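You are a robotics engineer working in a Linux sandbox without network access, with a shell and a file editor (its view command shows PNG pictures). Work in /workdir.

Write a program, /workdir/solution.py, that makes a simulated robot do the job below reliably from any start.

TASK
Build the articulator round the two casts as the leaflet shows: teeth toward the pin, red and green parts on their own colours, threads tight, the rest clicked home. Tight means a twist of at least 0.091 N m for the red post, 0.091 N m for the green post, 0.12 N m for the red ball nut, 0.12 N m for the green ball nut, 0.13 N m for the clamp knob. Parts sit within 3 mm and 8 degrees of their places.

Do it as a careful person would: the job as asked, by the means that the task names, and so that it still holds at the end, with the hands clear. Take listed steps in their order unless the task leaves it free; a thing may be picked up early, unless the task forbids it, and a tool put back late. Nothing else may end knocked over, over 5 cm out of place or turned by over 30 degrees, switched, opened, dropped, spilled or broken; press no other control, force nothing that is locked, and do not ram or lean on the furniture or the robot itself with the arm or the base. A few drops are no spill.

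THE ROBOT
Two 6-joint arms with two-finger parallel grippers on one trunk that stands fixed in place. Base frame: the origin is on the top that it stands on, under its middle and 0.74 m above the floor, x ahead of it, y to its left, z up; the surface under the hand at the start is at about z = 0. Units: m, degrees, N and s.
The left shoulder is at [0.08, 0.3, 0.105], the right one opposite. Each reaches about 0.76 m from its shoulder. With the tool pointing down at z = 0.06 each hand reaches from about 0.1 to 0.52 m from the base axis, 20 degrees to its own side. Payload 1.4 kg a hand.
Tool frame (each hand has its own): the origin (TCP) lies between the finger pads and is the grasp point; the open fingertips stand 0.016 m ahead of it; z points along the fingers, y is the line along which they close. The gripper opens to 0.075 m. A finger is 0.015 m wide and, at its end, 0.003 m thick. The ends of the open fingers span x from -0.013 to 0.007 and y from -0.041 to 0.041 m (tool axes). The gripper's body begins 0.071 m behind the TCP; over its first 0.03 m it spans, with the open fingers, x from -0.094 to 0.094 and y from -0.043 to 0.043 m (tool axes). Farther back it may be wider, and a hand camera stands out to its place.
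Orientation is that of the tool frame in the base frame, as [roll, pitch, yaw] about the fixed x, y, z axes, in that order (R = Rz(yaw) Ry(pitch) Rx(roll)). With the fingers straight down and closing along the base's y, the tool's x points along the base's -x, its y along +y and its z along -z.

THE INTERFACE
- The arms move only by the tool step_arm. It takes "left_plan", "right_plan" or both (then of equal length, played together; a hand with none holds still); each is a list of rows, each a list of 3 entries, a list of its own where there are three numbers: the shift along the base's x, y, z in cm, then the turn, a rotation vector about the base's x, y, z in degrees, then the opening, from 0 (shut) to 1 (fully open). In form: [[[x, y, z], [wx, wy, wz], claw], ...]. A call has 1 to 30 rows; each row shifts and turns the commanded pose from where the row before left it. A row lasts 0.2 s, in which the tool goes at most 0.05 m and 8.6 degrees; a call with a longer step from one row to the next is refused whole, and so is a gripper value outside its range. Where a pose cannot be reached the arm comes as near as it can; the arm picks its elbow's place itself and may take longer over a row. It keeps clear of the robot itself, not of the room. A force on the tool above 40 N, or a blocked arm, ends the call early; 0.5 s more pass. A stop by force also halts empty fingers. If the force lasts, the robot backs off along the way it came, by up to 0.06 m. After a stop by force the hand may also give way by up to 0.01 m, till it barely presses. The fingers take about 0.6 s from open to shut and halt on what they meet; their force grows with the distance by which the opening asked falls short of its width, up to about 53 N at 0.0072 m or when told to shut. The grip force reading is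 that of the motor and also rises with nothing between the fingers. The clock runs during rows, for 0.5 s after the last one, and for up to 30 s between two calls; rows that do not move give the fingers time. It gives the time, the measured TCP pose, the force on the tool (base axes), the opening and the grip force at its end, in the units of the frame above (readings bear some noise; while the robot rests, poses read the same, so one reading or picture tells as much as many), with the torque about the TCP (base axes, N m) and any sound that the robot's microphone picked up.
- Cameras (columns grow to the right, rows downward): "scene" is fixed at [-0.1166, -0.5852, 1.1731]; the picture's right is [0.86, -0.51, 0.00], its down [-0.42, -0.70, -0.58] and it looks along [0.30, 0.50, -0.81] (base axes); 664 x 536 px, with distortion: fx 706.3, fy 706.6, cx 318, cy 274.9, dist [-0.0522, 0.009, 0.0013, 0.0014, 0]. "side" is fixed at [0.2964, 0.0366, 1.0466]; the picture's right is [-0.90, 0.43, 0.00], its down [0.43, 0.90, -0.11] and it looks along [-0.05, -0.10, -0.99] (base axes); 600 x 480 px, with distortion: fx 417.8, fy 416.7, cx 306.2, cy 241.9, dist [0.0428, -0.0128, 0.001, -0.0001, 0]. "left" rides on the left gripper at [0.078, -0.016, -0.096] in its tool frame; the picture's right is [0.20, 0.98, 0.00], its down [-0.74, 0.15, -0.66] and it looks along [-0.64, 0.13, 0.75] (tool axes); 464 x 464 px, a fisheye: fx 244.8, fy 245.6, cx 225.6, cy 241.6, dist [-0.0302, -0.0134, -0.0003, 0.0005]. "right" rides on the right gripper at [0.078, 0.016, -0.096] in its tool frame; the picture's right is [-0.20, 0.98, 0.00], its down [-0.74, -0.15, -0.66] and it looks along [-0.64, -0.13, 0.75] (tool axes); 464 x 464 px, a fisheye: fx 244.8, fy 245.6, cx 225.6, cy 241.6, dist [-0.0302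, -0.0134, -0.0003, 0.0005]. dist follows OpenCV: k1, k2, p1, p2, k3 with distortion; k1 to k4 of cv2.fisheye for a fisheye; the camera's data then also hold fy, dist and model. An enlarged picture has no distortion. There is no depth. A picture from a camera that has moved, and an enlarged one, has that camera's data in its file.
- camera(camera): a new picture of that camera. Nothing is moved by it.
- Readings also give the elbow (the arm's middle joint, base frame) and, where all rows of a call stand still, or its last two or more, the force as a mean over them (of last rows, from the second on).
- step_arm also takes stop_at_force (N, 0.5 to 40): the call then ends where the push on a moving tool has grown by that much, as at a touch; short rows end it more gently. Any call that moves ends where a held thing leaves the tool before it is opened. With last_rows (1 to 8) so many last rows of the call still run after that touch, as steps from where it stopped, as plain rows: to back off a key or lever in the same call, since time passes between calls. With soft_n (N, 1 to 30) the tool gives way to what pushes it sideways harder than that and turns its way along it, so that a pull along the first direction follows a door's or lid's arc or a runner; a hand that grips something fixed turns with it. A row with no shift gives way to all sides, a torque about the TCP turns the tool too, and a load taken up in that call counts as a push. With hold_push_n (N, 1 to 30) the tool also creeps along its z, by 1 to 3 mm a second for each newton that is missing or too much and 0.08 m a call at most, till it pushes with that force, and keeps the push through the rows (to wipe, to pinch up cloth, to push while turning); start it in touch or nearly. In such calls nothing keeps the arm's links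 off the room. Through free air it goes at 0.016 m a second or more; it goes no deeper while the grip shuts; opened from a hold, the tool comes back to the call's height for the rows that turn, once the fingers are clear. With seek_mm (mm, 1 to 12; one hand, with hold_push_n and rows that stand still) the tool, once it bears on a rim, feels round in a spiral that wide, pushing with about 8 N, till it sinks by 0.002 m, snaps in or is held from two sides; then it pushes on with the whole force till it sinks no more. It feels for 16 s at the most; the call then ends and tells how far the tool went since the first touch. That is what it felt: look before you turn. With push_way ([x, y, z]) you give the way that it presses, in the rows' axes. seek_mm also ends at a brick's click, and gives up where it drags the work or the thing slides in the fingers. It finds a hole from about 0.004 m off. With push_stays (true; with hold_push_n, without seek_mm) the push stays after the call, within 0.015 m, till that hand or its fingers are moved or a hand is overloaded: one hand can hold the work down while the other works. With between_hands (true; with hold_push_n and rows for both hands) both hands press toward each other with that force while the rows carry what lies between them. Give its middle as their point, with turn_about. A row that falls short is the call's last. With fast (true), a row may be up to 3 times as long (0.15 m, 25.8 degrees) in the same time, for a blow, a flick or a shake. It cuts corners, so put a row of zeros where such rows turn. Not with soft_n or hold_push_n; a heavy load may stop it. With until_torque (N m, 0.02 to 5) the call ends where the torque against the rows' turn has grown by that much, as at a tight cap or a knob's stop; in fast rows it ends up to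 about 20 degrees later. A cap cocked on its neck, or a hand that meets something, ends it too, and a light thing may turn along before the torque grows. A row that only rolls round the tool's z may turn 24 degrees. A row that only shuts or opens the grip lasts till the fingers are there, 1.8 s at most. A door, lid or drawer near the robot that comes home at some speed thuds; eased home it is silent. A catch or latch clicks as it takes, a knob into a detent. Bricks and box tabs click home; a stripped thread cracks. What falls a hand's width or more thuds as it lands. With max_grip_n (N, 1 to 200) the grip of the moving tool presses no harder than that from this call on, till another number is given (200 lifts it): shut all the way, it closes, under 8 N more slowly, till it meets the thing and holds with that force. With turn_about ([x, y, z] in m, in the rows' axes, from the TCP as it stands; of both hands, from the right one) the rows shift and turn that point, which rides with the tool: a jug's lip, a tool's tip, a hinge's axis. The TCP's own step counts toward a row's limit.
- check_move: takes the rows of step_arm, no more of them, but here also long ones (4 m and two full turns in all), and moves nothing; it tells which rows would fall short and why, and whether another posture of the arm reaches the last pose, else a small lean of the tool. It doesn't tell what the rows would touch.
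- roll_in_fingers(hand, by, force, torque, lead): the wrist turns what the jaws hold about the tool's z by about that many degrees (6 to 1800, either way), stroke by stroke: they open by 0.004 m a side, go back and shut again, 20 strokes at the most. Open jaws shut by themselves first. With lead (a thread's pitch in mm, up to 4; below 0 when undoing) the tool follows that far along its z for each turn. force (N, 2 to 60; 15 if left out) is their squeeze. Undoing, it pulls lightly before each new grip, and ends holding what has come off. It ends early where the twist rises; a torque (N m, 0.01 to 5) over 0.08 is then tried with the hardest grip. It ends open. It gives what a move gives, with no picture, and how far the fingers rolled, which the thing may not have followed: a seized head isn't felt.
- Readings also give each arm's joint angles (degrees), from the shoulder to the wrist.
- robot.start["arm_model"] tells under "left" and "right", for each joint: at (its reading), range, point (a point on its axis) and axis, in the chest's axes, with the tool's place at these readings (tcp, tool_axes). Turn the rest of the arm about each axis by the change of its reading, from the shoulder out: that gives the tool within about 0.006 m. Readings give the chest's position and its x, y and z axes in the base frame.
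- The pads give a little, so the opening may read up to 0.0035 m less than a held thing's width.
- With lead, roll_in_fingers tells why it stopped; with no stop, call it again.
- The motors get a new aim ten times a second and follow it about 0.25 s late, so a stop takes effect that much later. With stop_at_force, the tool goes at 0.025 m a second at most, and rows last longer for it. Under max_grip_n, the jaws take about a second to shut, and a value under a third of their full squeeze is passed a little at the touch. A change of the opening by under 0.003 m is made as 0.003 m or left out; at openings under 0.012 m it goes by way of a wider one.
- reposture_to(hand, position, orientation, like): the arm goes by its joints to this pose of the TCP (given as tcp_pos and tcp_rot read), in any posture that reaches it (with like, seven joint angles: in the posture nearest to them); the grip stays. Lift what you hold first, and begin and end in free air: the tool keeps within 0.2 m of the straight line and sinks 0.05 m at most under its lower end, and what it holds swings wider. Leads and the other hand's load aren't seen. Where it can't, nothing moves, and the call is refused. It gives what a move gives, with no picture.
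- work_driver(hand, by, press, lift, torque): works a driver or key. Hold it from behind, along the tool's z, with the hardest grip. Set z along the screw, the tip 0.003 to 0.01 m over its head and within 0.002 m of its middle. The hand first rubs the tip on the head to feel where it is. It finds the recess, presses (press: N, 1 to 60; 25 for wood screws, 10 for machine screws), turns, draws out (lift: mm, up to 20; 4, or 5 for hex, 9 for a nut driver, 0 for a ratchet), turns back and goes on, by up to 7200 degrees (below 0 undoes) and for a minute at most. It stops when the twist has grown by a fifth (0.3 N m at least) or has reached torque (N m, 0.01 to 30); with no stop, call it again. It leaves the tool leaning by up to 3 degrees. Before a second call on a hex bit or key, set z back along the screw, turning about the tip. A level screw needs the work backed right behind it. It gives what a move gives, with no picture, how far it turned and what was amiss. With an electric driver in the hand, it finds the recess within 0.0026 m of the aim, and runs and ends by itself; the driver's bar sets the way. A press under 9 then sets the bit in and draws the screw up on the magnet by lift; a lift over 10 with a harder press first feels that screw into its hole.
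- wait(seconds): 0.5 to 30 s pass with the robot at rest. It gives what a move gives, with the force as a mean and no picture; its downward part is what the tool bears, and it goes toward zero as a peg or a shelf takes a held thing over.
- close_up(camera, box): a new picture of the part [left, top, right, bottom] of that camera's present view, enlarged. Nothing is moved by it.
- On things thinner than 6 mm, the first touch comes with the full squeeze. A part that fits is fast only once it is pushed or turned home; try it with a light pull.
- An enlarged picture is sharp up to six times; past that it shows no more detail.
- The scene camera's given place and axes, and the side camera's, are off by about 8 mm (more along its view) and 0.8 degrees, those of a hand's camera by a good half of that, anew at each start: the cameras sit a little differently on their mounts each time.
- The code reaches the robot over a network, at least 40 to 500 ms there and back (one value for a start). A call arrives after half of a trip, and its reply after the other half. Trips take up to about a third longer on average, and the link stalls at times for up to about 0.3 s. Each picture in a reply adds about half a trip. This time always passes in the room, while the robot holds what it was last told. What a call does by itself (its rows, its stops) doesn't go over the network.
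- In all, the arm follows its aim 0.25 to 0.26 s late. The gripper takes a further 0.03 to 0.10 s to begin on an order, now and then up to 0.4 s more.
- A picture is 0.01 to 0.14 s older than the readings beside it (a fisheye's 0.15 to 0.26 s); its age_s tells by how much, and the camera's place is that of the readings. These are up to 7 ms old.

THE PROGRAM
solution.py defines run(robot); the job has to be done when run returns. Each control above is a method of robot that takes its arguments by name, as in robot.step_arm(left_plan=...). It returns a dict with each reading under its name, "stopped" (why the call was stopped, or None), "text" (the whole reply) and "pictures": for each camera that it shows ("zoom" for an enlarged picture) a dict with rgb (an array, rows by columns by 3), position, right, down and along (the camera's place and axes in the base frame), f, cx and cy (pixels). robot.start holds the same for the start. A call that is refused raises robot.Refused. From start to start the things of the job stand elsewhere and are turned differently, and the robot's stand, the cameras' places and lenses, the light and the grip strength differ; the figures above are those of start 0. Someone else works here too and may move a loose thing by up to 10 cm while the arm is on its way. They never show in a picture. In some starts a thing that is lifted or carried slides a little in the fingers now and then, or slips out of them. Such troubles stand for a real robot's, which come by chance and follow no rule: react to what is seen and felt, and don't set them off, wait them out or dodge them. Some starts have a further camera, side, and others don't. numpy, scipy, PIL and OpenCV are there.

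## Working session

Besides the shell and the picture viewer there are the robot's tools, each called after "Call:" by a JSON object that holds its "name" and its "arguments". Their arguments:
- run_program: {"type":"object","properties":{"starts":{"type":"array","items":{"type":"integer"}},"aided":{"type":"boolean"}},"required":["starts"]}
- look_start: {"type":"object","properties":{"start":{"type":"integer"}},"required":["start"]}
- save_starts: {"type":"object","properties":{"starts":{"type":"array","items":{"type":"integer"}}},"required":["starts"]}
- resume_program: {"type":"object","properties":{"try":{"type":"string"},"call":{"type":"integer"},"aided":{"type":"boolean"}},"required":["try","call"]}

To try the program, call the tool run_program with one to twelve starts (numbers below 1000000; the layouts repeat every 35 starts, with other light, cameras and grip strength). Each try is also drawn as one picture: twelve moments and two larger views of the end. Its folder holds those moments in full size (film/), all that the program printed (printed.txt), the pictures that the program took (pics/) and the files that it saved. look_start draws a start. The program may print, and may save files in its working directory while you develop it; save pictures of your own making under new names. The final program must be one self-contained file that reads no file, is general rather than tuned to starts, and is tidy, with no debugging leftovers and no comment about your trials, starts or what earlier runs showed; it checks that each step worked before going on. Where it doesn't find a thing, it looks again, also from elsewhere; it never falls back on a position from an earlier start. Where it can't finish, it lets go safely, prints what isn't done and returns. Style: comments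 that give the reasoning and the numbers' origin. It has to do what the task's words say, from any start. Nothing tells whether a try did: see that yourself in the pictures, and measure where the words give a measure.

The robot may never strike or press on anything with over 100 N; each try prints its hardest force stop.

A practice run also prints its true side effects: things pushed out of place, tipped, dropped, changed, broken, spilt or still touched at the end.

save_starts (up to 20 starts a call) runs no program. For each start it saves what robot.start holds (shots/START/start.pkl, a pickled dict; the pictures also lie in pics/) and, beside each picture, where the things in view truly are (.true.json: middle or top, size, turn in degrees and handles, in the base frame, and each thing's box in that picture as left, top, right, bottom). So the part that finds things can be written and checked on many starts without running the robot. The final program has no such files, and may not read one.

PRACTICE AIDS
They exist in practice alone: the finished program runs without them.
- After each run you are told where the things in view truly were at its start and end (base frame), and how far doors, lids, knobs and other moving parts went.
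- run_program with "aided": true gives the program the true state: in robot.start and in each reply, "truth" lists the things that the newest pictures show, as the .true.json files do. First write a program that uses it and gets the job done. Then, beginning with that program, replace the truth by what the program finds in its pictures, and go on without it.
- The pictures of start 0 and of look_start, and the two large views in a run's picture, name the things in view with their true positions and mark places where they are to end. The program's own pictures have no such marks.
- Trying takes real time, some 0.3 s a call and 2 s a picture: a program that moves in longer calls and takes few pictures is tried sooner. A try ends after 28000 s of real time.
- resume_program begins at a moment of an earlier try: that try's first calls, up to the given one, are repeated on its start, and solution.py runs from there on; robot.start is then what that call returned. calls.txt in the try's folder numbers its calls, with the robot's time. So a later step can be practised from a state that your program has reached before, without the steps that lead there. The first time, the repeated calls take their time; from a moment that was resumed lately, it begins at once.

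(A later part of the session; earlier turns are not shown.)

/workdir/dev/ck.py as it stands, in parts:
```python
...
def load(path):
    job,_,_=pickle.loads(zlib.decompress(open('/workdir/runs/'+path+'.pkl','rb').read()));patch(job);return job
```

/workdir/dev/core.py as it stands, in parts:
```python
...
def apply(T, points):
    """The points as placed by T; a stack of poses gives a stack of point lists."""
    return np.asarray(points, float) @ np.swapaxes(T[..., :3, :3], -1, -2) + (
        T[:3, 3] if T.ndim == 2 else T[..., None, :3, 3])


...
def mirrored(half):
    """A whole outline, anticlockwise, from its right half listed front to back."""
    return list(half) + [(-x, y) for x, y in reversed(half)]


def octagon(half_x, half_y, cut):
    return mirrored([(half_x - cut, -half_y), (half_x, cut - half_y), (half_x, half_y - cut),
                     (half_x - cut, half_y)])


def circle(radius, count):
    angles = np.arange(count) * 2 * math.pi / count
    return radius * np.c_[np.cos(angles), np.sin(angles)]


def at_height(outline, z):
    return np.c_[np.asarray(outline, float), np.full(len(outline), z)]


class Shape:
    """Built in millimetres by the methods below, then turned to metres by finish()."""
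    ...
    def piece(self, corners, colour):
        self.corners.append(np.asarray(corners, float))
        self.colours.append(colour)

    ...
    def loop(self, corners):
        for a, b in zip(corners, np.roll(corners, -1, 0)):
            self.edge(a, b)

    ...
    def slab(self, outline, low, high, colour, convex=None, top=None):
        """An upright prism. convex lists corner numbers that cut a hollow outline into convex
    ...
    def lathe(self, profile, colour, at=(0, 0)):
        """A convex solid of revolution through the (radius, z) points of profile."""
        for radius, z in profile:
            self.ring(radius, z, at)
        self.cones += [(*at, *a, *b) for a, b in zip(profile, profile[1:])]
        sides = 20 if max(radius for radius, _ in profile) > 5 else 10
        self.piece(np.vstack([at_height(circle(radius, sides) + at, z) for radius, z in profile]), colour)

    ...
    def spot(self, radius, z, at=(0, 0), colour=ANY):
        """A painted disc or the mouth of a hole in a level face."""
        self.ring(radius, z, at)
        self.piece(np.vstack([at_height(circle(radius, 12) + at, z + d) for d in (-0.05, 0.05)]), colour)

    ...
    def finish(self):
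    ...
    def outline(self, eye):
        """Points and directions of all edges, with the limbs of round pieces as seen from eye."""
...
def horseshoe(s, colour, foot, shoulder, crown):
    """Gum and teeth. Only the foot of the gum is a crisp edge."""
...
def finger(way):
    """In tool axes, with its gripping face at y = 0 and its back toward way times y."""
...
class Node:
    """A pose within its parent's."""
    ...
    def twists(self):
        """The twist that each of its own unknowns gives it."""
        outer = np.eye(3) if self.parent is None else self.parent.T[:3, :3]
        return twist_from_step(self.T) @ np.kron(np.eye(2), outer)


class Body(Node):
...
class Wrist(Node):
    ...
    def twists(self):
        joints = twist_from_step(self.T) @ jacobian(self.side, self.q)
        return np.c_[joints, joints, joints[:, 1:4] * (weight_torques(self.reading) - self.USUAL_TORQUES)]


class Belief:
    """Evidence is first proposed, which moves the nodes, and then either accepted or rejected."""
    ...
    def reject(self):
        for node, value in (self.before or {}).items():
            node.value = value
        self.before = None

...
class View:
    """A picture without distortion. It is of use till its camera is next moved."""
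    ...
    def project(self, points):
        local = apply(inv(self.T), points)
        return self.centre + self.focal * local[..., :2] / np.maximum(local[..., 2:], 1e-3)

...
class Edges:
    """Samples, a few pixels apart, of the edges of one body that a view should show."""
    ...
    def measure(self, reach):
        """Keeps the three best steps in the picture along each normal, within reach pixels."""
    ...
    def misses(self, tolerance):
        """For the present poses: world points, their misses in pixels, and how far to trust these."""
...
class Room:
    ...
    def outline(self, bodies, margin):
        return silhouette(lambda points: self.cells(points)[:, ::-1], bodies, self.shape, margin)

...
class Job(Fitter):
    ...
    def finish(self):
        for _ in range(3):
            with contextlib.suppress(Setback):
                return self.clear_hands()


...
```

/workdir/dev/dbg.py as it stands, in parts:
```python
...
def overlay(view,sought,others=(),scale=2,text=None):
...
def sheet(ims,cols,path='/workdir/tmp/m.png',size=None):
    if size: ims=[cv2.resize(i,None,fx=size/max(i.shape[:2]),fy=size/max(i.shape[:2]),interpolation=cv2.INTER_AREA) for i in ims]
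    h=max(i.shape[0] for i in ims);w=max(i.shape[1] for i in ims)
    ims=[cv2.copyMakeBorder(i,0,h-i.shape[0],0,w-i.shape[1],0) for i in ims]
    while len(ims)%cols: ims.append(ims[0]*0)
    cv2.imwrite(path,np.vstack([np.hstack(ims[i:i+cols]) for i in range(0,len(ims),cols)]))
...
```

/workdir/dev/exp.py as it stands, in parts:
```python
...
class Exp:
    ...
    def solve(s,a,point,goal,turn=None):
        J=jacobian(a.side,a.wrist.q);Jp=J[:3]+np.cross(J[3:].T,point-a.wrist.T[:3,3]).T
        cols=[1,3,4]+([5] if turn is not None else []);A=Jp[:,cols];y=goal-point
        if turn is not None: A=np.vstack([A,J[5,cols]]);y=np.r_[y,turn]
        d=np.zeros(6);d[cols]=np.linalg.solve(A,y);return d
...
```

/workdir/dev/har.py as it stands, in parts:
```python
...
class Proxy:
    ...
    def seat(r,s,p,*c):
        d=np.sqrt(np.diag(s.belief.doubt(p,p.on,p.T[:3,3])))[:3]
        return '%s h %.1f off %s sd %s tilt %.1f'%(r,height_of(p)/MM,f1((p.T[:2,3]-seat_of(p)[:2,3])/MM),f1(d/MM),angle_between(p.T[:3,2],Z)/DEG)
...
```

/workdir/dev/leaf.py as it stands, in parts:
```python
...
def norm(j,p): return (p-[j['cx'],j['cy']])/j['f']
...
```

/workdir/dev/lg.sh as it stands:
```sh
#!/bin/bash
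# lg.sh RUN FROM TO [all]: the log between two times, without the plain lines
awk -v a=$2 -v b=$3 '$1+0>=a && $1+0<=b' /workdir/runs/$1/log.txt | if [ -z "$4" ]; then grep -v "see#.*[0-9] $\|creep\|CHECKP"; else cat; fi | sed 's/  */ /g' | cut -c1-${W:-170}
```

```bash
cd /workdir; ls dev runs/030_start0 | head -90; cat dev/shapefit.py; cat dev/ob.py; cat dev/tw.py; cat dev/ck.py dev/p1.py dev/ed.py
```

```text
dev:
__pycache__
build.py
cal1.py
cal3.py
cam.py
ck.py
conv.py
core.py
d1.py
d2.py
d3.py
dbg.py
ds.py
ed.py
exp.py
fg1.py
fr1.py
gp.py
gv.py
har.py
kinfit.py
lagfit.py
lay.py
lay1.py
leaf.py
lg.sh
mont.py
ms.py
ob.py
odd.py
orth.py
ov.py
p1.py
pb.py
pb2.py
rm1.py
sf1.py
sf2.py
sf3.py
sf4.py
sf5.py
sf6.py
shapefit.py
simple.py
snd.py
sv.py
t1.py
tru.py
tw.py
v1.py

runs/030_start0:
calls.txt
ck_01.pkl
ck_02.pkl
ck_03.pkl
ck_04.pkl
ck_05.pkl
ck_06.pkl
ck_07.pkl
ck_08.pkl
ck_09.pkl
ck_10.pkl
ck_11.pkl
ck_12.pkl
ck_13.pkl
ck_14.pkl
ck_15.pkl
ck_16.pkl
film
film.png
log.txt
obs.pkl
ov
pics
printed.txt
sends.pkl
solution.py
from ds import *
from scipy.spatial import cKDTree
import inspect
def defaults(f): return {k:v.default for k,v in inspect.signature(f).parameters.items() if k not in('colour','g')}
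def shapefit(build,p,sig,items,iters=6,verbose=True,reach=5):
    """items: dicts with view, make(p)->(belief, sought bodies with .kw, others)"""
    p=dict(p);p0=dict(p);names=list(sig)
    for it in range(iters):
        H=np.diag([sig[n]**-2. for n in names]);g=H@np.array([p0[n]-p[n] for n in names]);sc=[];cache={}
        def shapes(kw):
            key=tuple(kw.items())
            if key not in cache: cache[key]=build(**p,**kw),{n:[(d,build(**dict(p,**{n:p[n]+d}),**kw)) for d in(0.02,-0.02)] for n in names}
            return cache[key]
        for views,bel,sought,others in items:
            for b in sought: b.shape=shapes(b.kw)[0]
            if it==0: fit(bel,views,sought,others)
            keep=core.catch;core.catch=lambda *a:[]
            pr=bel.propose;first=[1]
            def skip(ev):
                if first: first.pop()
                else: pr(ev)
            bel.propose=skip;r=fit(bel,views,sought,others,reach=reach);bel.propose=pr;core.catch=keep
            s=np.mean([x[0] for x in r.values()]);sc.append(s)
            if s<0.25: continue
            n0=len(bel.covariance);N=np.linalg.inv(bel.covariance);pa=-N@bel.step;Cc=np.zeros((len(names),n0))
            for v in views:
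              for b in sought:
                sh,pert=shapes(b.kw);e=Edges(v,b,sought+others,2.5);e.measure(reach)
                if len(e.points)<10: continue
                w,miss,tr=e.misses(1.5 if it>1 else 2.5);T=b.T
                grad=np.stack([((v.project(w+1e-5*a)-v.project(w))*e.normals).sum(1)/1e-5 for a in np.eye(3)],1)
                A=np.c_[grad,np.cross(w,grad)]@(bel.twists(b)-bel.twists(v.camera))
                eye=(v.T[:3,3]-T[:3,3])@T[:3,:3];P=sh.outline(eye)[0];idx=cKDTree(P).query(e.points)[1];Bm=np.zeros((len(w),len(names)))
                for k,n in enumerate(names):
                    for d,s2 in pert[n]:
                        P2=s2.outline(eye)[0]
                        if len(P2)==len(P) and abs(P2-P).max()<0.3*MM: Bm[:,k]=((apply(T,P2[idx])-w)*grad).sum(1)/d;break
                N+=(A.T*tr)@A;pa+=(A.T*tr)@miss;Cc+=(Bm.T*tr)@A;H+=(Bm.T*tr)@Bm;g+=(Bm.T*tr)@miss
            Ni=np.linalg.inv(N);H-=Cc@Ni@Cc.T;g-=Cc@Ni@pa
        d=np.linalg.solve(H,g)
        for n,x in zip(names,d): p[n]+=float(np.clip(x*1.3,-1,1))
    sd=np.sqrt(np.diag(np.linalg.inv(H)))
    if verbose: print(build.__name__,' '.join(f'{n}={p[n]:.2f}({s:.2f})' for n,s in zip(names,sd)),'| score',np.round(np.sort(sc),2)[[0,len(sc)//2,-1]],len(sc))
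    return p
DS=pickle.load(open('/workdir/tmp/ds.pkl','rb'));SH={k:f() for k,f in B.items()}
def items_for(key,build,flat=True,poses=None):
    items=[]
    for d in DS:
        t=d['t']
        if key not in t['name']: continue
        kw={'colour':RED if 'red' in t['name'] else GREEN} if ('post' in key or 'nut' in key) else {}
        sh=build(**kw);bel=Belief();cam=Node(d['T']);bel.add(cam,[1]*6);bel.covariance[:]=d['cov']+np.diag([.0002]*3+[.05*DEG]*3)**2
        b=Body(sh,truepose(t,sh) if poses is None else poses(t,sh));b.kw=kw;bel.add(b,[.002,.002,.0001,.001,.001,.02] if flat else [.002]*3+[.1]*3)
        items.append(([mkview(d['pic'],cam,d['neutral'])],bel,[b],[Body(SH[n],T) for n,T in d['others']]))
    return items
def show(items,n=8): return [overlay(v[0],s,o,scale=1) for v,b,s,o in items[::max(1,len(items)//n)][:n]]
import pickle,json,glob,numpy as np
def obs(run):
    run='/workdir/runs/'+run;f=open(run+'/obs.pkl','rb');o=[]
    calls=[int(l.split()[0]) for l in open(run+'/calls.txt') if 'close_up' in l]
    pics=sorted(glob.glob(run+'/pics/*_zoom.png'),key=lambda p:int(p.split('/')[-1].split('_')[0]))
    m=dict(zip(calls[::-1],pics[::-1]))
    while True:
        try:x=pickle.load(f)
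        except EOFError: return o
        o.append(dict(zip('n call cam neutral T group before others focal centre blockers'.split(),x),pic=m.get(x[1])))
from ck import *
import re
for run in sys.argv[1:]:
    S=[];f=open('/workdir/runs/%s/sends.pkl'%run,'rb')
    while True:
        try: S.append(pickle.load(f))
        except EOFError: break
    t0=0
    for l in open('/workdir/runs/%s/log.txt'%run):
        w=l.split()
        if len(w)>2 and w[1]=='tighten' and w[2]!='=': print(run[4:],' '.join(w[2:]));t0=float(w[0])
        if len(w)>2 and w[1]=='stroke':
            t=float(w[0])
            if 'firm=1' in l:
                s=[x for x in S if t-13<x[0]<=t and 'follow' in x[2:4] and x[6][-1][5]>x[5][5]]
                print('   Mz',' '.join('%.2f'%x[10][2] for x in s),'| lead6',' '.join('%.1f'%((x[6][-1][5]-x[7][5])/DEG) for x in s),'| lead1',' '.join('%.1f'%((x[6][-1][0]-x[7][0])/DEG) for x in s),'| q6 %.0f'%(s[0][5][5]/DEG))
from har import *
np.set_printoptions(precision=2,suppress=True,linewidth=190)
def load(path):
    job,_,_=pickle.loads(zlib.decompress(open('/workdir/runs/'+path+'.pkl','rb').read()));patch(job);return job
# offline planner check on true layouts
from tru import *
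class Fake:
    def __init__(s,st): s.start=st
def make(s):
    st=pickle.load(open(f'/workdir/shots/{s}/start.pkl','rb'));B=Bench(Fake(st));th=shot_truth(s)
    for t in th:
        c=[p for p in B.parts if p.name==tname(t) and p.score==0]
        if c: c[0].value=tpose(t,c[0]);c[0].score=1;B.belief.add(c[0],[1e-3]*6)
    P={p.name:p for p in B.parts}
    if P['red post'].score and P['green post'].score:
        g=(P['guide pin'] if P['guide pin'].score else P['green post']).T[:3,3]-P['red post'].T[:3,3];B.rack.value=pose([*P['red post'].T[:2,3],0],rot(Z*math.atan2(g[1],g[0])));B.rack.score=1
    B.room.heights[:]=0;x=B.room.LOW[0]+B.room.CELL*np.arange(B.room.shape[0]);B.room.heights[(x>.49)|(x<.12)]=.1
    for a in B.arms: B.belief.move_arm(a.wrist,a.parking)
    B.frame.home=True
    return B
def desc(m,part):
    T=part.T@m.take
    return '%s%s t%.0f>%.0f'%(m.arm.side[0].upper(),'' if m.final else '*',angle_between(T[:3,2],-Z)/DEG,angle_between(m.place[:3,2],-Z)/DEG)
if __name__=='__main__':
  for s in map(int,sys.argv[1:]):
    B=make(s);o=[];t0=time.time()
    for p in B.parts[1:]:
        w=[]
        for k in range(4 if p.score else 0):
            m=plan_move(B,p,seat_of(p))
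            if m is None: w.append('NONE');break
            w.append(desc(m,p))
            if m.final: break
            p.value=m.place@inv(m.take)
        p.score=1;B.settle(p,0)
        if p.thread:
            try: a,_,T=plan_strokes(B,p,seat_of(p));w.append('%s%d/%.0f'%(a.side[0],5*len(T)-5,angle_between(T[0,:3,2],-Z)/DEG))
            except Setback: w.append('NOSTROKE')
        o.append(p.name.replace('ball ','')+' '+','.join(w))
    print(s,'%.0fs'%(time.time()-t0),' | '.join(o),flush=True)
def sub(f,a,b):
    f='/workdir/'+(f if '/' in f else [x for x in __import__('glob').glob('src/%s*'%f,root_dir='/workdir')][0])
    s=open(f).read();assert s.count(a)==1,(f,s.count(a),a);open(f,'w').write(s.replace(a,b))
def between(f,a,b,new):
    f='/workdir/'+(f if '/' in f else [x for x in __import__('glob').glob('src/%s*'%f,root_dir='/workdir')][0])
    s=open(f).read();assert s.count(a)==1,(f,s.count(a),a);i=s.index(a);j=s.index(b,i+1) if b else len(s);open(f,'w').write(s[:i]+new+s[j:])
```

```bash
cd /workdir; df -h /workdir | tail -1; du -sh runs; python3 dev/tw.py 030 2>&1 | cut -c1-200 | head -70
```

```text
/dev/vda        252G  6.6G   75G   9% /
4.3G	runs
Traceback (most recent call last):
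  File "/workdir/dev/tw.py", line 4, in <module>
    S=[];f=open('/workdir/runs/%s/sends.pkl'%run,'rb')
           ~~~~^^^^^^^^^^^^^^^^^^^^^^^^^^^^^^^^^^^^^^^
FileNotFoundError: [Errno 2] No such file or directory: '/workdir/runs/030/sends.pkl'
```

```bash
cd /workdir; python3 dev/tw.py 030_start0 030_start3 030_start11 030_start13 2>&1 | cut -c1-200 | head -90; cat dev/tru.py; cat dev/ds.py | head -40; cat dev/sf6.py
```

```text
start0 red post
   Mz 0.07 0.05 0.05 0.06 | lead6 0.7 0.6 0.3 0.9 | lead1 -0.4 -0.4 -0.4 -0.5 | q6 -95
   Mz 0.17 0.24 0.33 0.43 | lead6 0.5 1.3 1.7 2.6 | lead1 -0.4 -0.4 -0.6 -0.7 | q6 -95
   Mz 0.45 0.43 0.27 0.20 | lead6 2.3 2.1 1.7 1.6 | lead1 -0.3 -0.6 -0.6 -0.6 | q6 -95
start0 green post
   Mz 0.05 0.08 0.07 0.07 | lead6 0.4 0.3 0.8 0.8 | lead1 -0.6 -0.6 -0.7 -0.7 | q6 -93
   Mz 0.16 0.18 0.30 0.41 | lead6 1.0 1.4 2.0 2.6 | lead1 -0.6 -0.6 -0.7 -0.7 | q6 -93
   Mz 0.55 0.35 0.25 0.35 | lead6 2.8 2.3 1.8 2.3 | lead1 -0.5 -0.7 -0.6 -0.7 | q6 -93
start0 red ball nut
   Mz 0.11 0.06 0.09 0.09 | lead6 0.8 0.7 1.0 1.0 | lead1 -0.2 -0.4 -0.5 -0.4 | q6 -92
   Mz 0.09 0.09 0.18 0.19 | lead6 0.9 1.8 1.7 2.1 | lead1 -0.1 -0.1 -0.2 -0.2 | q6 -92
   Mz 0.26 0.20 0.29 0.33 | lead6 1.9 2.0 2.3 3.1 | lead1 0.1 -0.1 -0.2 -0.3 | q6 -92
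   Mz 0.31 0.37 0.40 0.45 | lead6 2.7 2.8 3.2 3.4 | lead1 -0.0 -0.3 -0.4 -0.4 | q6 -92
start0 green ball nut
   Mz 0.06 0.04 0.06 0.08 | lead6 1.5 1.1 1.3 1.3 | lead1 -0.0 -0.1 -0.2 -0.1 | q6 -95
start0 green ball nut
   Mz 0.12 0.08 0.06 0.15 | lead6 1.2 1.5 1.3 2.0 | lead1 -0.0 -0.2 -0.3 -0.3 | q6 -96
   Mz 0.04 0.11 0.08 0.09 | lead6 1.2 1.4 1.7 1.7 | lead1 0.2 -0.0 -0.1 -0.0 | q6 -95
   Mz 0.07 0.12 0.08 0.06 | lead6 1.3 1.6 1.8 1.7 | lead1 0.5 -0.0 0.0 0.1 | q6 -95
   Mz 0.09 0.17 0.26 0.28 | lead6 1.4 2.8 2.5 3.4 | lead1 0.4 0.0 -0.2 -0.2 | q6 -95
   Mz 0.26 0.41 0.45 0.48 | lead6 2.9 3.8 4.0 4.2 | lead1 0.6 0.0 -0.1 -0.1 | q6 -95
   Mz 0.49 0.32 0.41 0.42 | lead6 4.0 3.4 3.8 4.0 | lead1 0.5 -0.1 0.1 0.0 | q6 -95
start0 clamp knob
   Mz 0.08 0.09 0.08 0.08 | lead6 0.6 0.9 1.2 1.2 | lead1 -0.5 -0.5 -0.4 -0.5 | q6 -95
   Mz 0.07 0.06 0.16 0.19 | lead6 1.4 1.5 1.5 1.6 | lead1 -0.2 -0.3 -0.4 -0.4 | q6 -95
   Mz 0.26 0.27 0.25 0.07 | lead6 1.6 1.4 1.4 1.1 | lead1 -0.4 -0.6 -0.6 -0.5 | q6 -94
   Mz 0.22 0.16 0.24 0.08 | lead6 1.7 1.3 1.2 1.1 | lead1 -0.4 -0.5 -0.6 -0.5 | q6 -95
start3 red post
   Mz 0.08 0.10 0.09 0.09 | lead6 0.7 0.9 0.8 0.8 | lead1 -0.2 -0.4 -0.4 -0.5 | q6 -92
   Mz 0.15 0.25 0.42 0.51 | lead6 0.7 1.3 2.4 3.3 | lead1 -0.2 -0.3 -0.5 -0.6 | q6 -91
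   Mz 0.38 0.41 0.31 0.23 | lead6 1.8 2.3 2.2 1.8 | lead1 -0.3 -0.6 -0.6 -0.6 | q6 -92
start11 red post
   Mz 0.11 0.09 0.15 0.12 | lead6 1.0 1.0 1.1 1.1 | lead1 -0.2 -0.3 -0.4 -0.4 | q6 -94
   Mz 0.20 0.27 0.26 0.20 | lead6 1.6 2.1 2.4 2.1 | lead1 -0.2 -0.4 -0.4 -0.4 | q6 -95
   Mz 0.15 0.44 0.31 0.20 | lead6 1.6 3.2 2.9 1.8 | lead1 -0.1 -0.4 -0.5 -0.5 | q6 -95
   Mz 0.15 0.40 0.27 0.25 | lead6 1.5 3.0 2.6 2.5 | lead1 -0.2 -0.4 -0.4 -0.5 | q6 -94
start11 green post
   Mz 0.12 0.13 0.14 0.13 | lead6 1.0 1.1 1.3 1.6 | lead1 -0.2 -0.4 -0.4 -0.5 | q6 -91
   Mz 0.18 0.27 0.41 0.45 | lead6 1.2 2.4 2.9 3.4 | lead1 -0.2 -0.4 -0.5 -0.4 | q6 -91
   Mz 0.38 0.19 0.42 0.44 | lead6 2.6 1.9 3.2 3.4 | lead1 -0.3 -0.5 -0.6 -0.6 | q6 -91
start11 red ball nut
   Mz 0.11 0.11 0.11 0.13 | lead6 1.2 1.5 1.7 1.4 | lead1 -0.5 -0.6 -0.5 -0.5 | q6 -98
   Mz 0.10 0.15 0.24 0.23 | lead6 1.8 1.9 2.7 3.0 | lead1 0.1 -0.4 -0.3 0.4 | q6 -98
   Mz 0.28 0.28 0.23 0.27 | lead6 2.3 2.8 2.6 2.8 | lead1 -0.1 -0.6 -0.5 -0.3 | q6 -98
   Mz 0.33 0.34 0.28 0.24 | lead6 2.7 3.1 2.5 2.8 | lead1 -0.0 -0.4 -0.4 0.0 | q6 -98
start11 green ball nut
   Mz 0.14 0.08 0.11 0.13 | lead6 1.6 1.5 2.0 2.0 | lead1 -0.2 -0.2 -0.3 -0.2 | q6 -91
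   Mz 0.16 0.18 0.29 0.33 | lead6 2.8 2.9 3.4 3.8 | lead1 -0.1 -0.1 -0.2 -0.1 | q6 -92
   Mz 0.22 0.29 0.36 0.41 | lead6 3.3 3.8 4.2 4.3 | lead1 0.1 -0.0 -0.2 -0.1 | q6 -92
start13 red post
   Mz 0.10 0.11 0.11 0.09 | lead6 0.8 1.2 1.1 1.3 | lead1 -0.1 -0.1 -0.3 -0.3 | q6 -91
   Mz 0.12 0.24 0.27 0.44 | lead6 1.4 2.0 2.5 3.4 | lead1 0.5 0.1 -0.0 -0.1 | q6 -92
   Mz 0.42 0.17 0.36 0.44 | lead6 2.9 2.1 3.2 3.5 | lead1 0.4 -0.1 -0.2 -0.2 | q6 -92
start13 green post
   Mz 0.10 0.08 0.02 0.07 | lead6 0.9 1.3 1.2 1.2 | lead1 0.3 -0.2 -0.3 -0.3 | q6 -94
   Mz 0.14 0.21 0.44 0.41 | lead6 1.6 1.3 2.9 2.9 | lead1 0.5 -0.1 -0.3 -0.4 | q6 -94
   Mz 0.34 0.20 0.37 0.37 | lead6 2.1 1.2 2.8 2.5 | lead1 0.0 -0.0 -0.2 -0.4 | q6 -94
start13 red ball nut
   Mz 0.12 0.09 0.09 0.11 | lead6 0.9 0.7 1.2 0.9 | lead1 -1.0 -1.1 -1.0 -1.1 | q6 -92
   Mz 0.10 0.10 0.14 0.14 | lead6 0.7 0.8 1.5 1.4 | lead1 -0.3 -0.8 -0.8 -0.8 | q6 -92
   Mz 0.24 0.31 0.33 0.30 | lead6 1.3 2.5 2.4 2.5 | lead1 -0.3 -0.6 -0.8 -0.7 | q6 -92
   Mz 0.30 0.27 0.35 0.35 | lead6 2.1 2.3 2.7 3.1 | lead1 -0.3 -0.7 -0.9 -0.7 | q6 -92
import os
os.environ.setdefault('OMP_NUM_THREADS','1');os.environ.setdefault('OPENBLAS_NUM_THREADS','1')
import sys,json,glob,time; sys.path.insert(0,'/workdir/dev')
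from dbg import *
NAME={'lower articulator frame':'lower frame','black mounting plate':'black plate','yellow lower cast':'lower cast','blue upper cast':'upper cast','orange mounting plate':'orange plate','upper articulator frame':'upper frame'}
def tname(t): return NAME.get(t['name'],t['name'])
def shot_truth(s):
    th={}
    for f in glob.glob(f'/workdir/shots/{s}/pics/*.true.json'):
        for t in json.load(open(f))['things']: th[(t['name'],tuple(t['centre']))]=t
    return list(th.values())
def tpose(t,part,lean_yaw=None):
    sh=part.shape;tl=t['tilt']
    up=leaning(tl) if tl>3 else Z
    T=part.resting(up,[t['yaw']*DEG+(0 if lean_yaw is None else lean_yaw)])[0]
    T[:2,3]+=t['centre'][:2];T[2,3]+=max(0,t['foot_top_z'][0]);return T
# calibrates the logged data sets; saves per-picture camera poses
import sys,time; sys.path.insert(0,'/workdir/dev')
from dbg import *
B={'lower articulator frame':lower_frame,'black mounting plate':black_plate,'yellow lower cast':lower_cast,'blue upper cast':upper_cast,'orange mounting plate':orange_plate,'cross bar':cross_bar,'upper articulator frame':upper_frame,'guide pin':guide_pin,'pin table':pin_table,'red post':lambda **k:post(RED),'green post':lambda **k:post(GREEN,**k),'red ball nut':lambda **k:ball_nut(RED,**k),'green ball nut':lambda **k:ball_nut(GREEN,**k),'clamp knob':clamp_knob,'joint cap':joint_cap,'support pin':support_pin}
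def truepose(t,sh):
    R=rot(Z*t['yaw']*DEG);m=sh.middle.copy();m[2]=t['size'][2]/2
    T=pose(t['centre'],R)@pose(-m)
    if not t['tilt']: T[2,3]=0.01 if T[2,3]>0.006 else 0
    return T
if __name__=='__main__':
  out=[];ims=[]
  for run in ('011_start28','013_start34','013_start11','013_start24'):
    D=pickle.load(open(f'runs/{run}/parts.pkl','rb'));th,log=D[:2]
    b=Belief();W={};Cm={};bod={}
    for side in SIDES:
        W[side]=Wrist(side,np.zeros(6));W[side].value[:6]=DQ[side];b.add(W[side],Wrist.SPREAD*np.r_[[.5]*6,[1]*9]);Cm[side]=Node(nominal_mount(side),W[side]);b.add(Cm[side],[.004]*3+[.5*DEG]*3)
    for i,t in enumerate(th):
        if t['tilt'] or 'nut' in t['name'] or t['name'] in('guide pin','yellow lower cast','blue upper cast'): continue
        sh=B[t['name']]();bod[i]=Body(sh,truepose(t,sh));b.add(bod[i],[.0004,.0004,.0001,.001,.001,.005])
    for ps in range(2):
      for l in sorted(log,key=lambda l:0 not in l['pics']) if ps==0 else log:
        if not l['pics']: continue
        side=l['side'];w=W[side];p0=list(l['pics'].values())[0]
        b.move_arm(w,inverse(side,picture_pose(p0)@inv(nominal_mount(side))));b.move_arm(w,w.reading)
        for i,p in l['pics'].items():
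            if i not in bod: continue
            v=mkview(p,Cm[side],l.get('neutral'));t0=time.time();r=fit(b,[v],[bod[i]],[x for x in bod.values()])[bod[i]];su=b.surprise()
            if ps==0: print(run,side,th[i]['name'],'%.2f %d su %.1f %.2fs'%(*r,su,time.time()-t0))
            if r[0]>0.35 and su<5: b.accept()
            else: b.reject()
        if ps:
            for i,p in l['pics'].items(): out.append(dict(run=run,t=th[i],pic=p,T=Cm[side].T,cov=b.doubt(Cm[side]),neutral=l.get('neutral'),others=[(th[j]['name'],x.T) for j,x in bod.items() if j!=i]))
    for side in SIDES: print(run,side,W[side].value[:6]/DEG,W[side].value[12:]/DEG,difference(Cm[side].value,nominal_mount(side))/([MM]*3+[DEG]*3))
  pickle.dump(out,open('tmp/ds.pkl','wb'))
import sys; sys.path.insert(0,'/workdir/dev')
from shapefit import *
def rack(x0=-18,x1=186,y0=-69,y1=19,cut=4,b=11,bc=3,bh=40,bx=168,pr=1.8,ph=18):
    s=Shape()
    s.slab(np.array(octagon((x1-x0)/2,(y1-y0)/2,cut))+((x0+x1)/2,(y0+y1)/2),0,10,WOOD)
    s.slab(np.array(octagon(b,b,bc))+(bx,0),10,bh,WOOD);s.lathe([(pr,10),(pr,ph)],WOOD,(126,0))
    return s.finish()
th=pickle.load(open('runs/011_start28/parts.pkl','rb'))[0];t=[x for x in th if x['name']=='red post'][0];R=pose([*t['centre'][:2],0],rot(Z*-89.6*DEG))
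items=[]
for d in DS:
    if d['run']!='011_start28' or not any(k in d['t']['name'] for k in('post','guide','cross','cap')): continue
    bel=Belief();cam=Node(d['T']);bel.add(cam,[1]*6);bel.covariance[:]=d['cov']+np.diag([.0002]*3+[.05*DEG]*3)**2
    b=Body(rack(),R);b.kw={};bel.add(b,[.0003,.0003,.0001,.001,.001,.003]);v=mkview(d['pic'],cam)
    if len(Edges(v,b,[b]).points)>30: items.append(([v],bel,[b],[Body(SH[n],T) for n,T in d['others']]))
p=defaults(rack);shapefit(rack,p,{k:2 for k in p},items,iters=10,reach=9)
sheet(show(items,4),4,size=380)
```

```bash
cd /workdir; cat dev/dbg.py; ls runs/030_start0/pics | tail -5; ls runs/030_start0/pics | wc -l; tail -3 runs/030_start0/calls.txt | cut -c1-200; grep -c close_up runs/030_start0/calls.txt; W=170 dev/lg.sh 030_start0 3700 3900 all | tail -32
```

```text
from core import *
import pickle,core
np.set_printoptions(precision=2,suppress=True,linewidth=200)
DQ={'left':np.array([-1.1,-0.3,1.2,-2.3,-0.8,4.0])*DEG,'right':np.array([-0.45,0.3,1.2,-0.1,1.1,2.7])*DEG}
def mkview(p,cam=None,neutral=None):
    return View(p['rgb'],p['f'],(p['cx'],p['cy']),cam or Node(picture_pose(p)),neutral_colour(p['rgb']) if neutral is None else neutral)
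def overlay(view,sought,others=(),scale=2,text=None):
    im=cv2.resize(np.clip(255*(view.image.clip(0,255)/255)**0.8,0,255).astype(np.uint8)[...,::-1],None,fx=scale,fy=scale,interpolation=cv2.INTER_CUBIC)
    bodies=list(sought)+[b for b in others if b not in sought]
    for b in sought:
        e=Edges(view,b,bodies,4.0);e.measure(3)
        if not len(e.points): continue
        tr=e.misses(2.0)[2]
        for p,t,pl in zip(e.pixels,tr,e.plain):
            c=(0,255,0) if t>0.4 else ((0,0,255) if pl else (0,200,255))
            cv2.circle(im,tuple(int(round(x*8)) for x in (p+0.5)*scale-0.5),8,c,-1,cv2.LINE_AA,3)
    if text: cv2.putText(im,text,(3,16),0,0.55,(0,0,0),3);cv2.putText(im,text,(3,16),0,0.55,(255,255,255),1)
    return im
def sheet(ims,cols,path='/workdir/tmp/m.png',size=None):
    if size: ims=[cv2.resize(i,None,fx=size/max(i.shape[:2]),fy=size/max(i.shape[:2]),interpolation=cv2.INTER_AREA) for i in ims]
    h=max(i.shape[0] for i in ims);w=max(i.shape[1] for i in ims)
    ims=[cv2.copyMakeBorder(i,0,h-i.shape[0],0,w-i.shape[1],0) for i in ims]
    while len(ims)%cols: ims.append(ims[0]*0)
    cv2.imwrite(path,np.vstack([np.hstack(ims[i:i+cols]) for i in range(0,len(ims),cols)]))
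def nominal_mount(side):
    g=1 if side=='right' else -1
    u,_,v=np.linalg.svd(np.array([[-g*0.2029,0.9792,0],[-0.7385,-g*0.1531,-0.6567],[-0.643,-g*0.1332,0.7542]]).T)
    return pose([0.0783,g*0.0162,-0.0963],u@v)
987_zoom.png
993_zoom.json
993_zoom.png
997_zoom.json
997_zoom.png
1604
2433 3844.9 s step_arm
2434 3845.3 s camera
2435 3845.7 s camera
684
3811.8 see#899 ri lower frame 0.67 su1.5 d[0.3 -0.4 0.5] 0.1 
3811.8 see#900 ri joint cap 0.33 su0.3 d[0.0 0.3 0.1] 0.4 
3811.8 see#901 le lower frame 0.58 su0.9 d[-0.3 0.1 -0.1] 0.1 
3811.8 see#902 le joint cap 0.73 su0.4 d[0.2 -0.2 0.1] 0.6 
3811.8 see_seat = [2 2] h 11.5 off [0.2 0.4] sd [0.1 0.2 0.2] tilt 0.6
3815.7 creep = [0.0 0.0 0.0 0.0 0.1 -0.2]
3815.7 see#903 ri lower frame 0.67 su1.5 d[0.0 -0.2 0.3] 0.1 
3815.7 see#904 ri joint cap 0.36 su0.4 d[-0.1 -0.0 -0.5] 0.7 
3815.7 see#905 le lower frame 0.60 su0.8 d[0.3 0.6 -0.0] 0.1 
3815.7 see#906 le joint cap 0.72 su0.3 d[-0.1 -0.3 0.3] 0.5 
3815.7 see_seat = [2 2] h 11.0 off [-0.6 -0.2] sd [0.1 0.2 0.2] tilt 0.3
3821.1 creep = [0.0 0.0 0.0 0.0 -0.2 -0.1]
3821.1 see#907 ri lower frame 0.66 su1.6 d[-0.4 -0.1 0.1] 0.1 
3821.1 see#908 ri joint cap 0.38 su0.5 d[-0.1 0.2 -0.2] 0.9 
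3821.1 see#909 le lower frame 0.58 su0.8 d[0.3 0.7 -0.1] 0.1 
3821.1 see#910 le joint cap 0.72 su0.4 d[0.0 -0.3 0.3] 0.6 
3821.1 see_seat = [2 2] h 11.6 off [0.2 0.8] sd [0.1 0.2 0.2] tilt 0.3
3821.1 close_in = J2 0.98 rest [-0.5 -0.5 -0.3] tilt 0.4 p[326.8 95.0 145.0] F[-0.2 -0.2 -0.3] Mz0.03 w21.0
3825.2 sink = p[326.2 93.2 133.1] F[-2.7 4.9 2.7] Mz-0.03 w21.0
3825.2 see#911 ri lower frame 0.68 su2.2 d[-0.2 -0.3 0.2] 0.1 
3825.2 see#912 ri joint cap 0.15 su0.7 d[0.9 0.5 1.7] 0.1 REJ
3825.2 see#913 le lower frame 0.58 su0.6 d[-0.7 -0.3 -0.8] 0.2 
3825.2 see#914 le joint cap 0.65 su0.5 d[0.1 -0.0 0.0] 0.6 
3825.2 see_seat = [1 2] h 0.3 off [-0.3 -0.2] sd [0.4 0.5 1.4] tilt 2.0
3825.2 TRUE joint cap rel [49.0 57.0 120.0] yaw 151 tilt 2 z [114.0 126.0] frame [292.0 143.0] -107.0
3825.2 TRUE joint cap rel [-51.3 56.7 119.0] yaw 38 tilt 0 z [114.0 125.0] frame [292.0 143.0] -107.0
3833.4 >> heard: snap
3836.2 press = click True p[326.9 93.0 134.0] F[3.6 -4.5 2.8] Mz-0.05 w21.0
3844.9 TRUE joint cap rel [49.0 57.0 119.0] yaw 151 tilt 0 z [114.0 125.0] frame [292.0 143.0] -107.0
3844.9 TRUE joint cap rel [-51.0 55.7 119.0] yaw 38 tilt 0 z [114.0 125.0] frame [292.0 143.0] -107.0
3844.9 leave = h 0.5
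3844.9 END cpu 252
```

```bash
cd /workdir; cat > dev/sf7.py <<'EOF'
import sys; sys.path.insert(0,'/workdir/dev')
from tru import *
from scipy.spatial import cKDTree
import inspect
def obs(run):
    run='/workdir/runs/'+run;f=open(run+'/obs.pkl','rb');o=[]
    calls=[int(l.split()[0]) for l in open(run+'/calls.txt') if 'close_up' in l]
    pics=sorted(glob.glob(run+'/pics/*_zoom.png'),key=lambda p:int(p.split('/')[-1].split('_')[0]))
    while True:
        try:x=pickle.load(f)
        except EOFError: break
        o.append(dict(zip('n call cam neutral T group before others focal centre blockers'.split(),x)))
    cs=sorted({x['call'] for x in o});m=dict(zip(cs[::-1],pics[::-1]))
    for x in o: x['pic']=m.get(x['call'])
    return o
def view_of(x):
    j=json.load(open(x['pic'][:-4]+'.json'));rgb=cv2.imread(x['pic'])[...,::-1].astype(np.float32);sh=x['focal']/j['f']
    assert sh<1.001 and np.abs(np.add((j['cx'],j['cy']),.5)*sh-.5-x['centre']).max()<0.6,(sh,x['n'])
    v=View(cv2.resize(rgb,None,fx=sh,fy=sh,interpolation=cv2.INTER_AREA),x['focal'],x['centre'],Node(x['T']),x['neutral']);v.blockers=x['blockers'];return v
def b_frame(lo=3.4,hi=15.5):
    s = Shape()
    s.slab(mirrored([(16, -80), (36, -30), (36, 28), (64, 40), (64, 70)]), lo, hi, BLUE, convex=T_SHAPE)
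    for x, colour in ((-1, RED), (1, GREEN)):
        s.spot(11.5, hi, (50 * x, 56), colour);s.peg(3, hi, 27, (50 * x, 56));s.peg(2.5, hi, 23, (21 * x, 0))
    s.peg(4, hi, 21.7, (0, -64), chamfer=1.5)
    return s.finish()
def b_black(lo=0.,hi=7.9):
    s = Shape();s.slab(octagon(29, 25, 8), lo, hi, BLACK);s.slab(octagon(10, 14, 2.8), hi, 13, BLACK, top=octagon(8.8, 12.8, 2.8));return s.finish()
def b_lower(lo=0.,hi=10.5,g=0.):
    s = Shape();s.slab(np.array(CAST_OUTLINE)*(1+g/30), lo, hi, WHITE);s.loop(np.delete(horseshoe(s, YELLOW, hi, 19, 32.5), 9, 0));return s.finish()
def b_upper(lo=22.8,hi=36.7,g=0.):
    s = Shape();s.slab(np.array(CAST_OUTLINE)*(1+g/30), lo, hi, WHITE);s.slab(octagon(9.8, 14.2, 2.5), hi, 42, WHITE, top=octagon(8.8, 13.1, 2.5));horseshoe(s, BLUE, lo, 13, 0);return s.finish()
def b_orange(lo=0.,hi=7.9,p=30.):
    s = Shape();s.slab(octagon(29, 25, 7.9), lo, hi, ORANGE);s.peg(3, hi, p);s.peg(2.5, hi, 15, (0, -17));return s.finish()
def b_top(lo=0.,hi=12.9,p=18.8,q=19.8):
    s = Shape();s.slab(mirrored([(11, -75), (20, -26), (20, 28), (64, 42), (64, 70)]), lo, hi, BLUE, convex=T_SHAPE)
    for x in (-50, 50): s.peg(4, hi, p, (x, 56), chamfer=1.5)
    s.peg(2.5, hi, q, (0, 46))
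    for radius, y in ((3.5, 0), (3, -17), (4.4, -64)): s.spot(radius, hi, (0, y))
    return s.finish()
def b_pin(lo=89.2,hi=103.,r=6.9,s_=3.):
    s = Shape();s.lathe([(1, 0), (s_, 4), (s_, lo)], STEEL);s.lathe([(r, lo), (r, hi)], YELLOW);return s.finish()
def b_knob(c=8.5,lo=4.,r=12.8,m=12.8,t=11.5,hi=14.5):
    s = Shape();s.lathe([(c,0),(c,lo)],BLACK);s.lathe([(r, lo), (r, m), (t, hi)], BLACK);return s.finish()
def b_cap(lo=0.,r=11.,m=8.2,t=8.5,hi=10.8):
    s = Shape();s.lathe([(r, lo), (r, m), (t, hi)], YELLOW);return s.finish()
def b_bar(lo=0.,hi=7.8):
    s = Shape();s.slab(octagon(62, 9.9, 4.9), lo, hi, STEEL);return s.finish()
def b_table(lo=1.8,m=9.3,hi=9.9):
    s = Shape();s.lathe([(14, lo), (14, m), (13.4, hi)], WHITE);s.piece(np.vstack([at_height(circle(11, 12), z) for z in (0, lo)]), ANY);return s.finish()
BU={'lower frame':b_frame,'black plate':b_black,'lower cast':b_lower,'upper cast':b_upper,'orange plate':b_orange,'upper frame':b_top,'guide pin':b_pin,'clamp knob':b_knob,'joint cap':b_cap,'cross bar':b_bar,'pin table':b_table}
SEAT={'upper cast':56,'orange plate':93,'upper frame':101,'clamp knob':115.5,'support pin':114,'joint cap':114}
K={p.name:p for p in kit()}
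P={n:{k:v.default for k,v in inspect.signature(f).parameters.items()} for n,f in BU.items()};P0={n:dict(p) for n,p in P.items()}
names=[(n,k) for n in P for k in P[n]];FG=[finger(-1),finger(1)]
items=[]
for run in sys.argv[1:]:
    O=[x for x in obs(run) if x['group'][0][0]=='lower frame' and any(n=='lower cast' for n,_ in x['group'])];last=None
    for x in O:
        if last is not None and x['cam'] in last and np.linalg.norm(last[x['cam']]-x['T'][:3,3])<0.004: continue
        last=dict(last or {},**{x['cam']:x['T'][:3,3]})
        try: v=view_of(x)
        except Exception as e: print('skip',e);continue
        bel=Belief();bel.add(v.camera,[2*MM]*3+[.5*DEG]*3);F=Body(None,x['group'][0][1]);F.name='lower frame';g=[F]
        for n,T in x['group'][1:]:
            rel=inv(F.T)@T;rel[2,3]=SEAT.get(n,K[n].seat[2,3]/MM)*MM;b=Body(K[n].shape,rel,F);b.name=n;g.append(b);bel.add(b,[.5*MM,.5*MM,.03*MM,.002,.002,.01])
        oth=[Body(K[n].shape,T) for n,T in x['others'] if n in K]+[Body(FG[i%2],T) for i,(n,T) in enumerate([o for o in x['others'] if o[0]=='finger'])]
        items.append((v,bel,g,oth))
items=items[::max(1,len(items)//70)];print(len(items))
for it in range(6):
    SH={n:BU[n](**P[n]) for n in P};PE={(n,k):[(d,BU[n](**dict(P[n],**{k:P[n][k]+d}))) for d in(.02,-.02)] for n,k in names}
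    H=np.eye(len(names))/2.**2;gr=H@np.array([P0[n][k]-P[n][k] for n,k in names]);sc=[]
    for v,bel,g,oth in items:
        for b in g:
            if b.name in SH: b.shape=SH[b.name]
        bel.reject();r=fit(bel,v,g,oth,reach=6,slide=False).sum(0);sc.append(r[0]/max(r[1],1))
        if sc[-1]<.4: continue
        N=np.linalg.inv(bel.covariance);pa=-N@bel.step;Cc=np.zeros((len(names),len(N)))
        for b in g:
            e=Edges(v,b,g+oth,4);e.measure(7)
            if len(e.points)<5: continue
            w,miss,tr=e.misses(4 if it<3 else 2.5);T=b.T;tr=tr*.3
            grad=np.stack([((v.project(w+1e-5*a)-v.project(w))*e.normals).sum(1)/1e-5 for a in np.eye(3)],1)
            A=np.c_[grad,np.cross(w,grad)]@(bel.twists(b)-bel.twists(v.camera))
            eye=(v.T[:3,3]-T[:3,3])@T[:3,:3];Pt=b.shape.outline(eye)[0];idx=cKDTree(Pt).query(e.points)[1];Bm=np.zeros((len(w),len(names)))
            for j,(n,k) in enumerate(names):
                for d,s2 in PE[n,k] if n==b.name else ():
                    P2=s2.outline(eye)[0]
                    if len(P2)==len(Pt) and abs(P2-Pt).max()<0.3*MM: Bm[:,j]=((apply(T,P2[idx])-w)*grad).sum(1)/d;break
            N+=(A.T*tr)@A;pa+=(A.T*tr)@miss;Cc+=(Bm.T*tr)@A;H+=(Bm.T*tr)@Bm;gr+=(Bm.T*tr)@miss
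        Ni=np.linalg.inv(N);H-=Cc@Ni@Cc.T;gr-=Cc@Ni@pa
    d=np.linalg.solve(H,gr)
    for (n,k),x in zip(names,d): P[n][k]+=float(np.clip(1.3*x,-1,1))
    print(it,np.round(np.percentile(sc,[10,50,90]),2),flush=True)
sd=dict(zip(names,np.sqrt(np.diag(np.linalg.inv(H)))))
for n in P: print(n,' '.join('%s=%.2f(%.2f)'%(k,P[n][k],sd[n,k]) for k in P[n]))
side=[i for i in items if abs(i[0].T[2,2])<.5 and len(i[2])>12]
sheet([overlay(v,g,oth,1) for v,b,g,oth in side[::max(1,len(side)//4)][:4]],2,size=700)
EOF
time python3 dev/sf7.py 030_start0 030_start11 2>&1 | tail -30
```

```text
103
0 [0.53 0.63 0.72]
1 [0.54 0.63 0.71]
2 [0.54 0.63 0.72]
3 [0.54 0.63 0.72]
4 [0.54 0.63 0.72]
5 [0.54 0.63 0.72]
lower frame lo=3.52(0.04) hi=15.50(2.00)
black plate lo=0.15(0.08) hi=8.16(0.08)
lower cast lo=0.87(0.07) hi=12.16(0.07) g=-0.11(0.02)
upper cast lo=21.91(0.08) hi=36.73(0.07) g=-0.49(0.04)
orange plate lo=-0.10(0.08) hi=7.50(0.07) p=29.63(0.12)
upper frame lo=-0.13(0.07) hi=12.90(0.06) p=18.81(0.09) q=19.82(0.11)
guide pin lo=89.63(0.21) hi=102.71(0.18) r=6.85(0.05) s_=2.96(0.04)
clamp knob c=7.97(0.47) lo=4.16(0.16) r=12.80(0.03) m=13.28(0.14) t=11.55(0.03) hi=14.85(0.13)
joint cap lo=0.25(1.15) r=11.00(0.11) m=7.97(0.96) t=8.57(0.10) hi=10.65(0.95)
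cross bar lo=0.32(0.06) hi=7.92(0.05)
pin table lo=2.36(0.10) m=9.78(0.08) hi=9.99(0.08)
real	1m34.251s
user	1m33.240s
sys	0m0.951s
```

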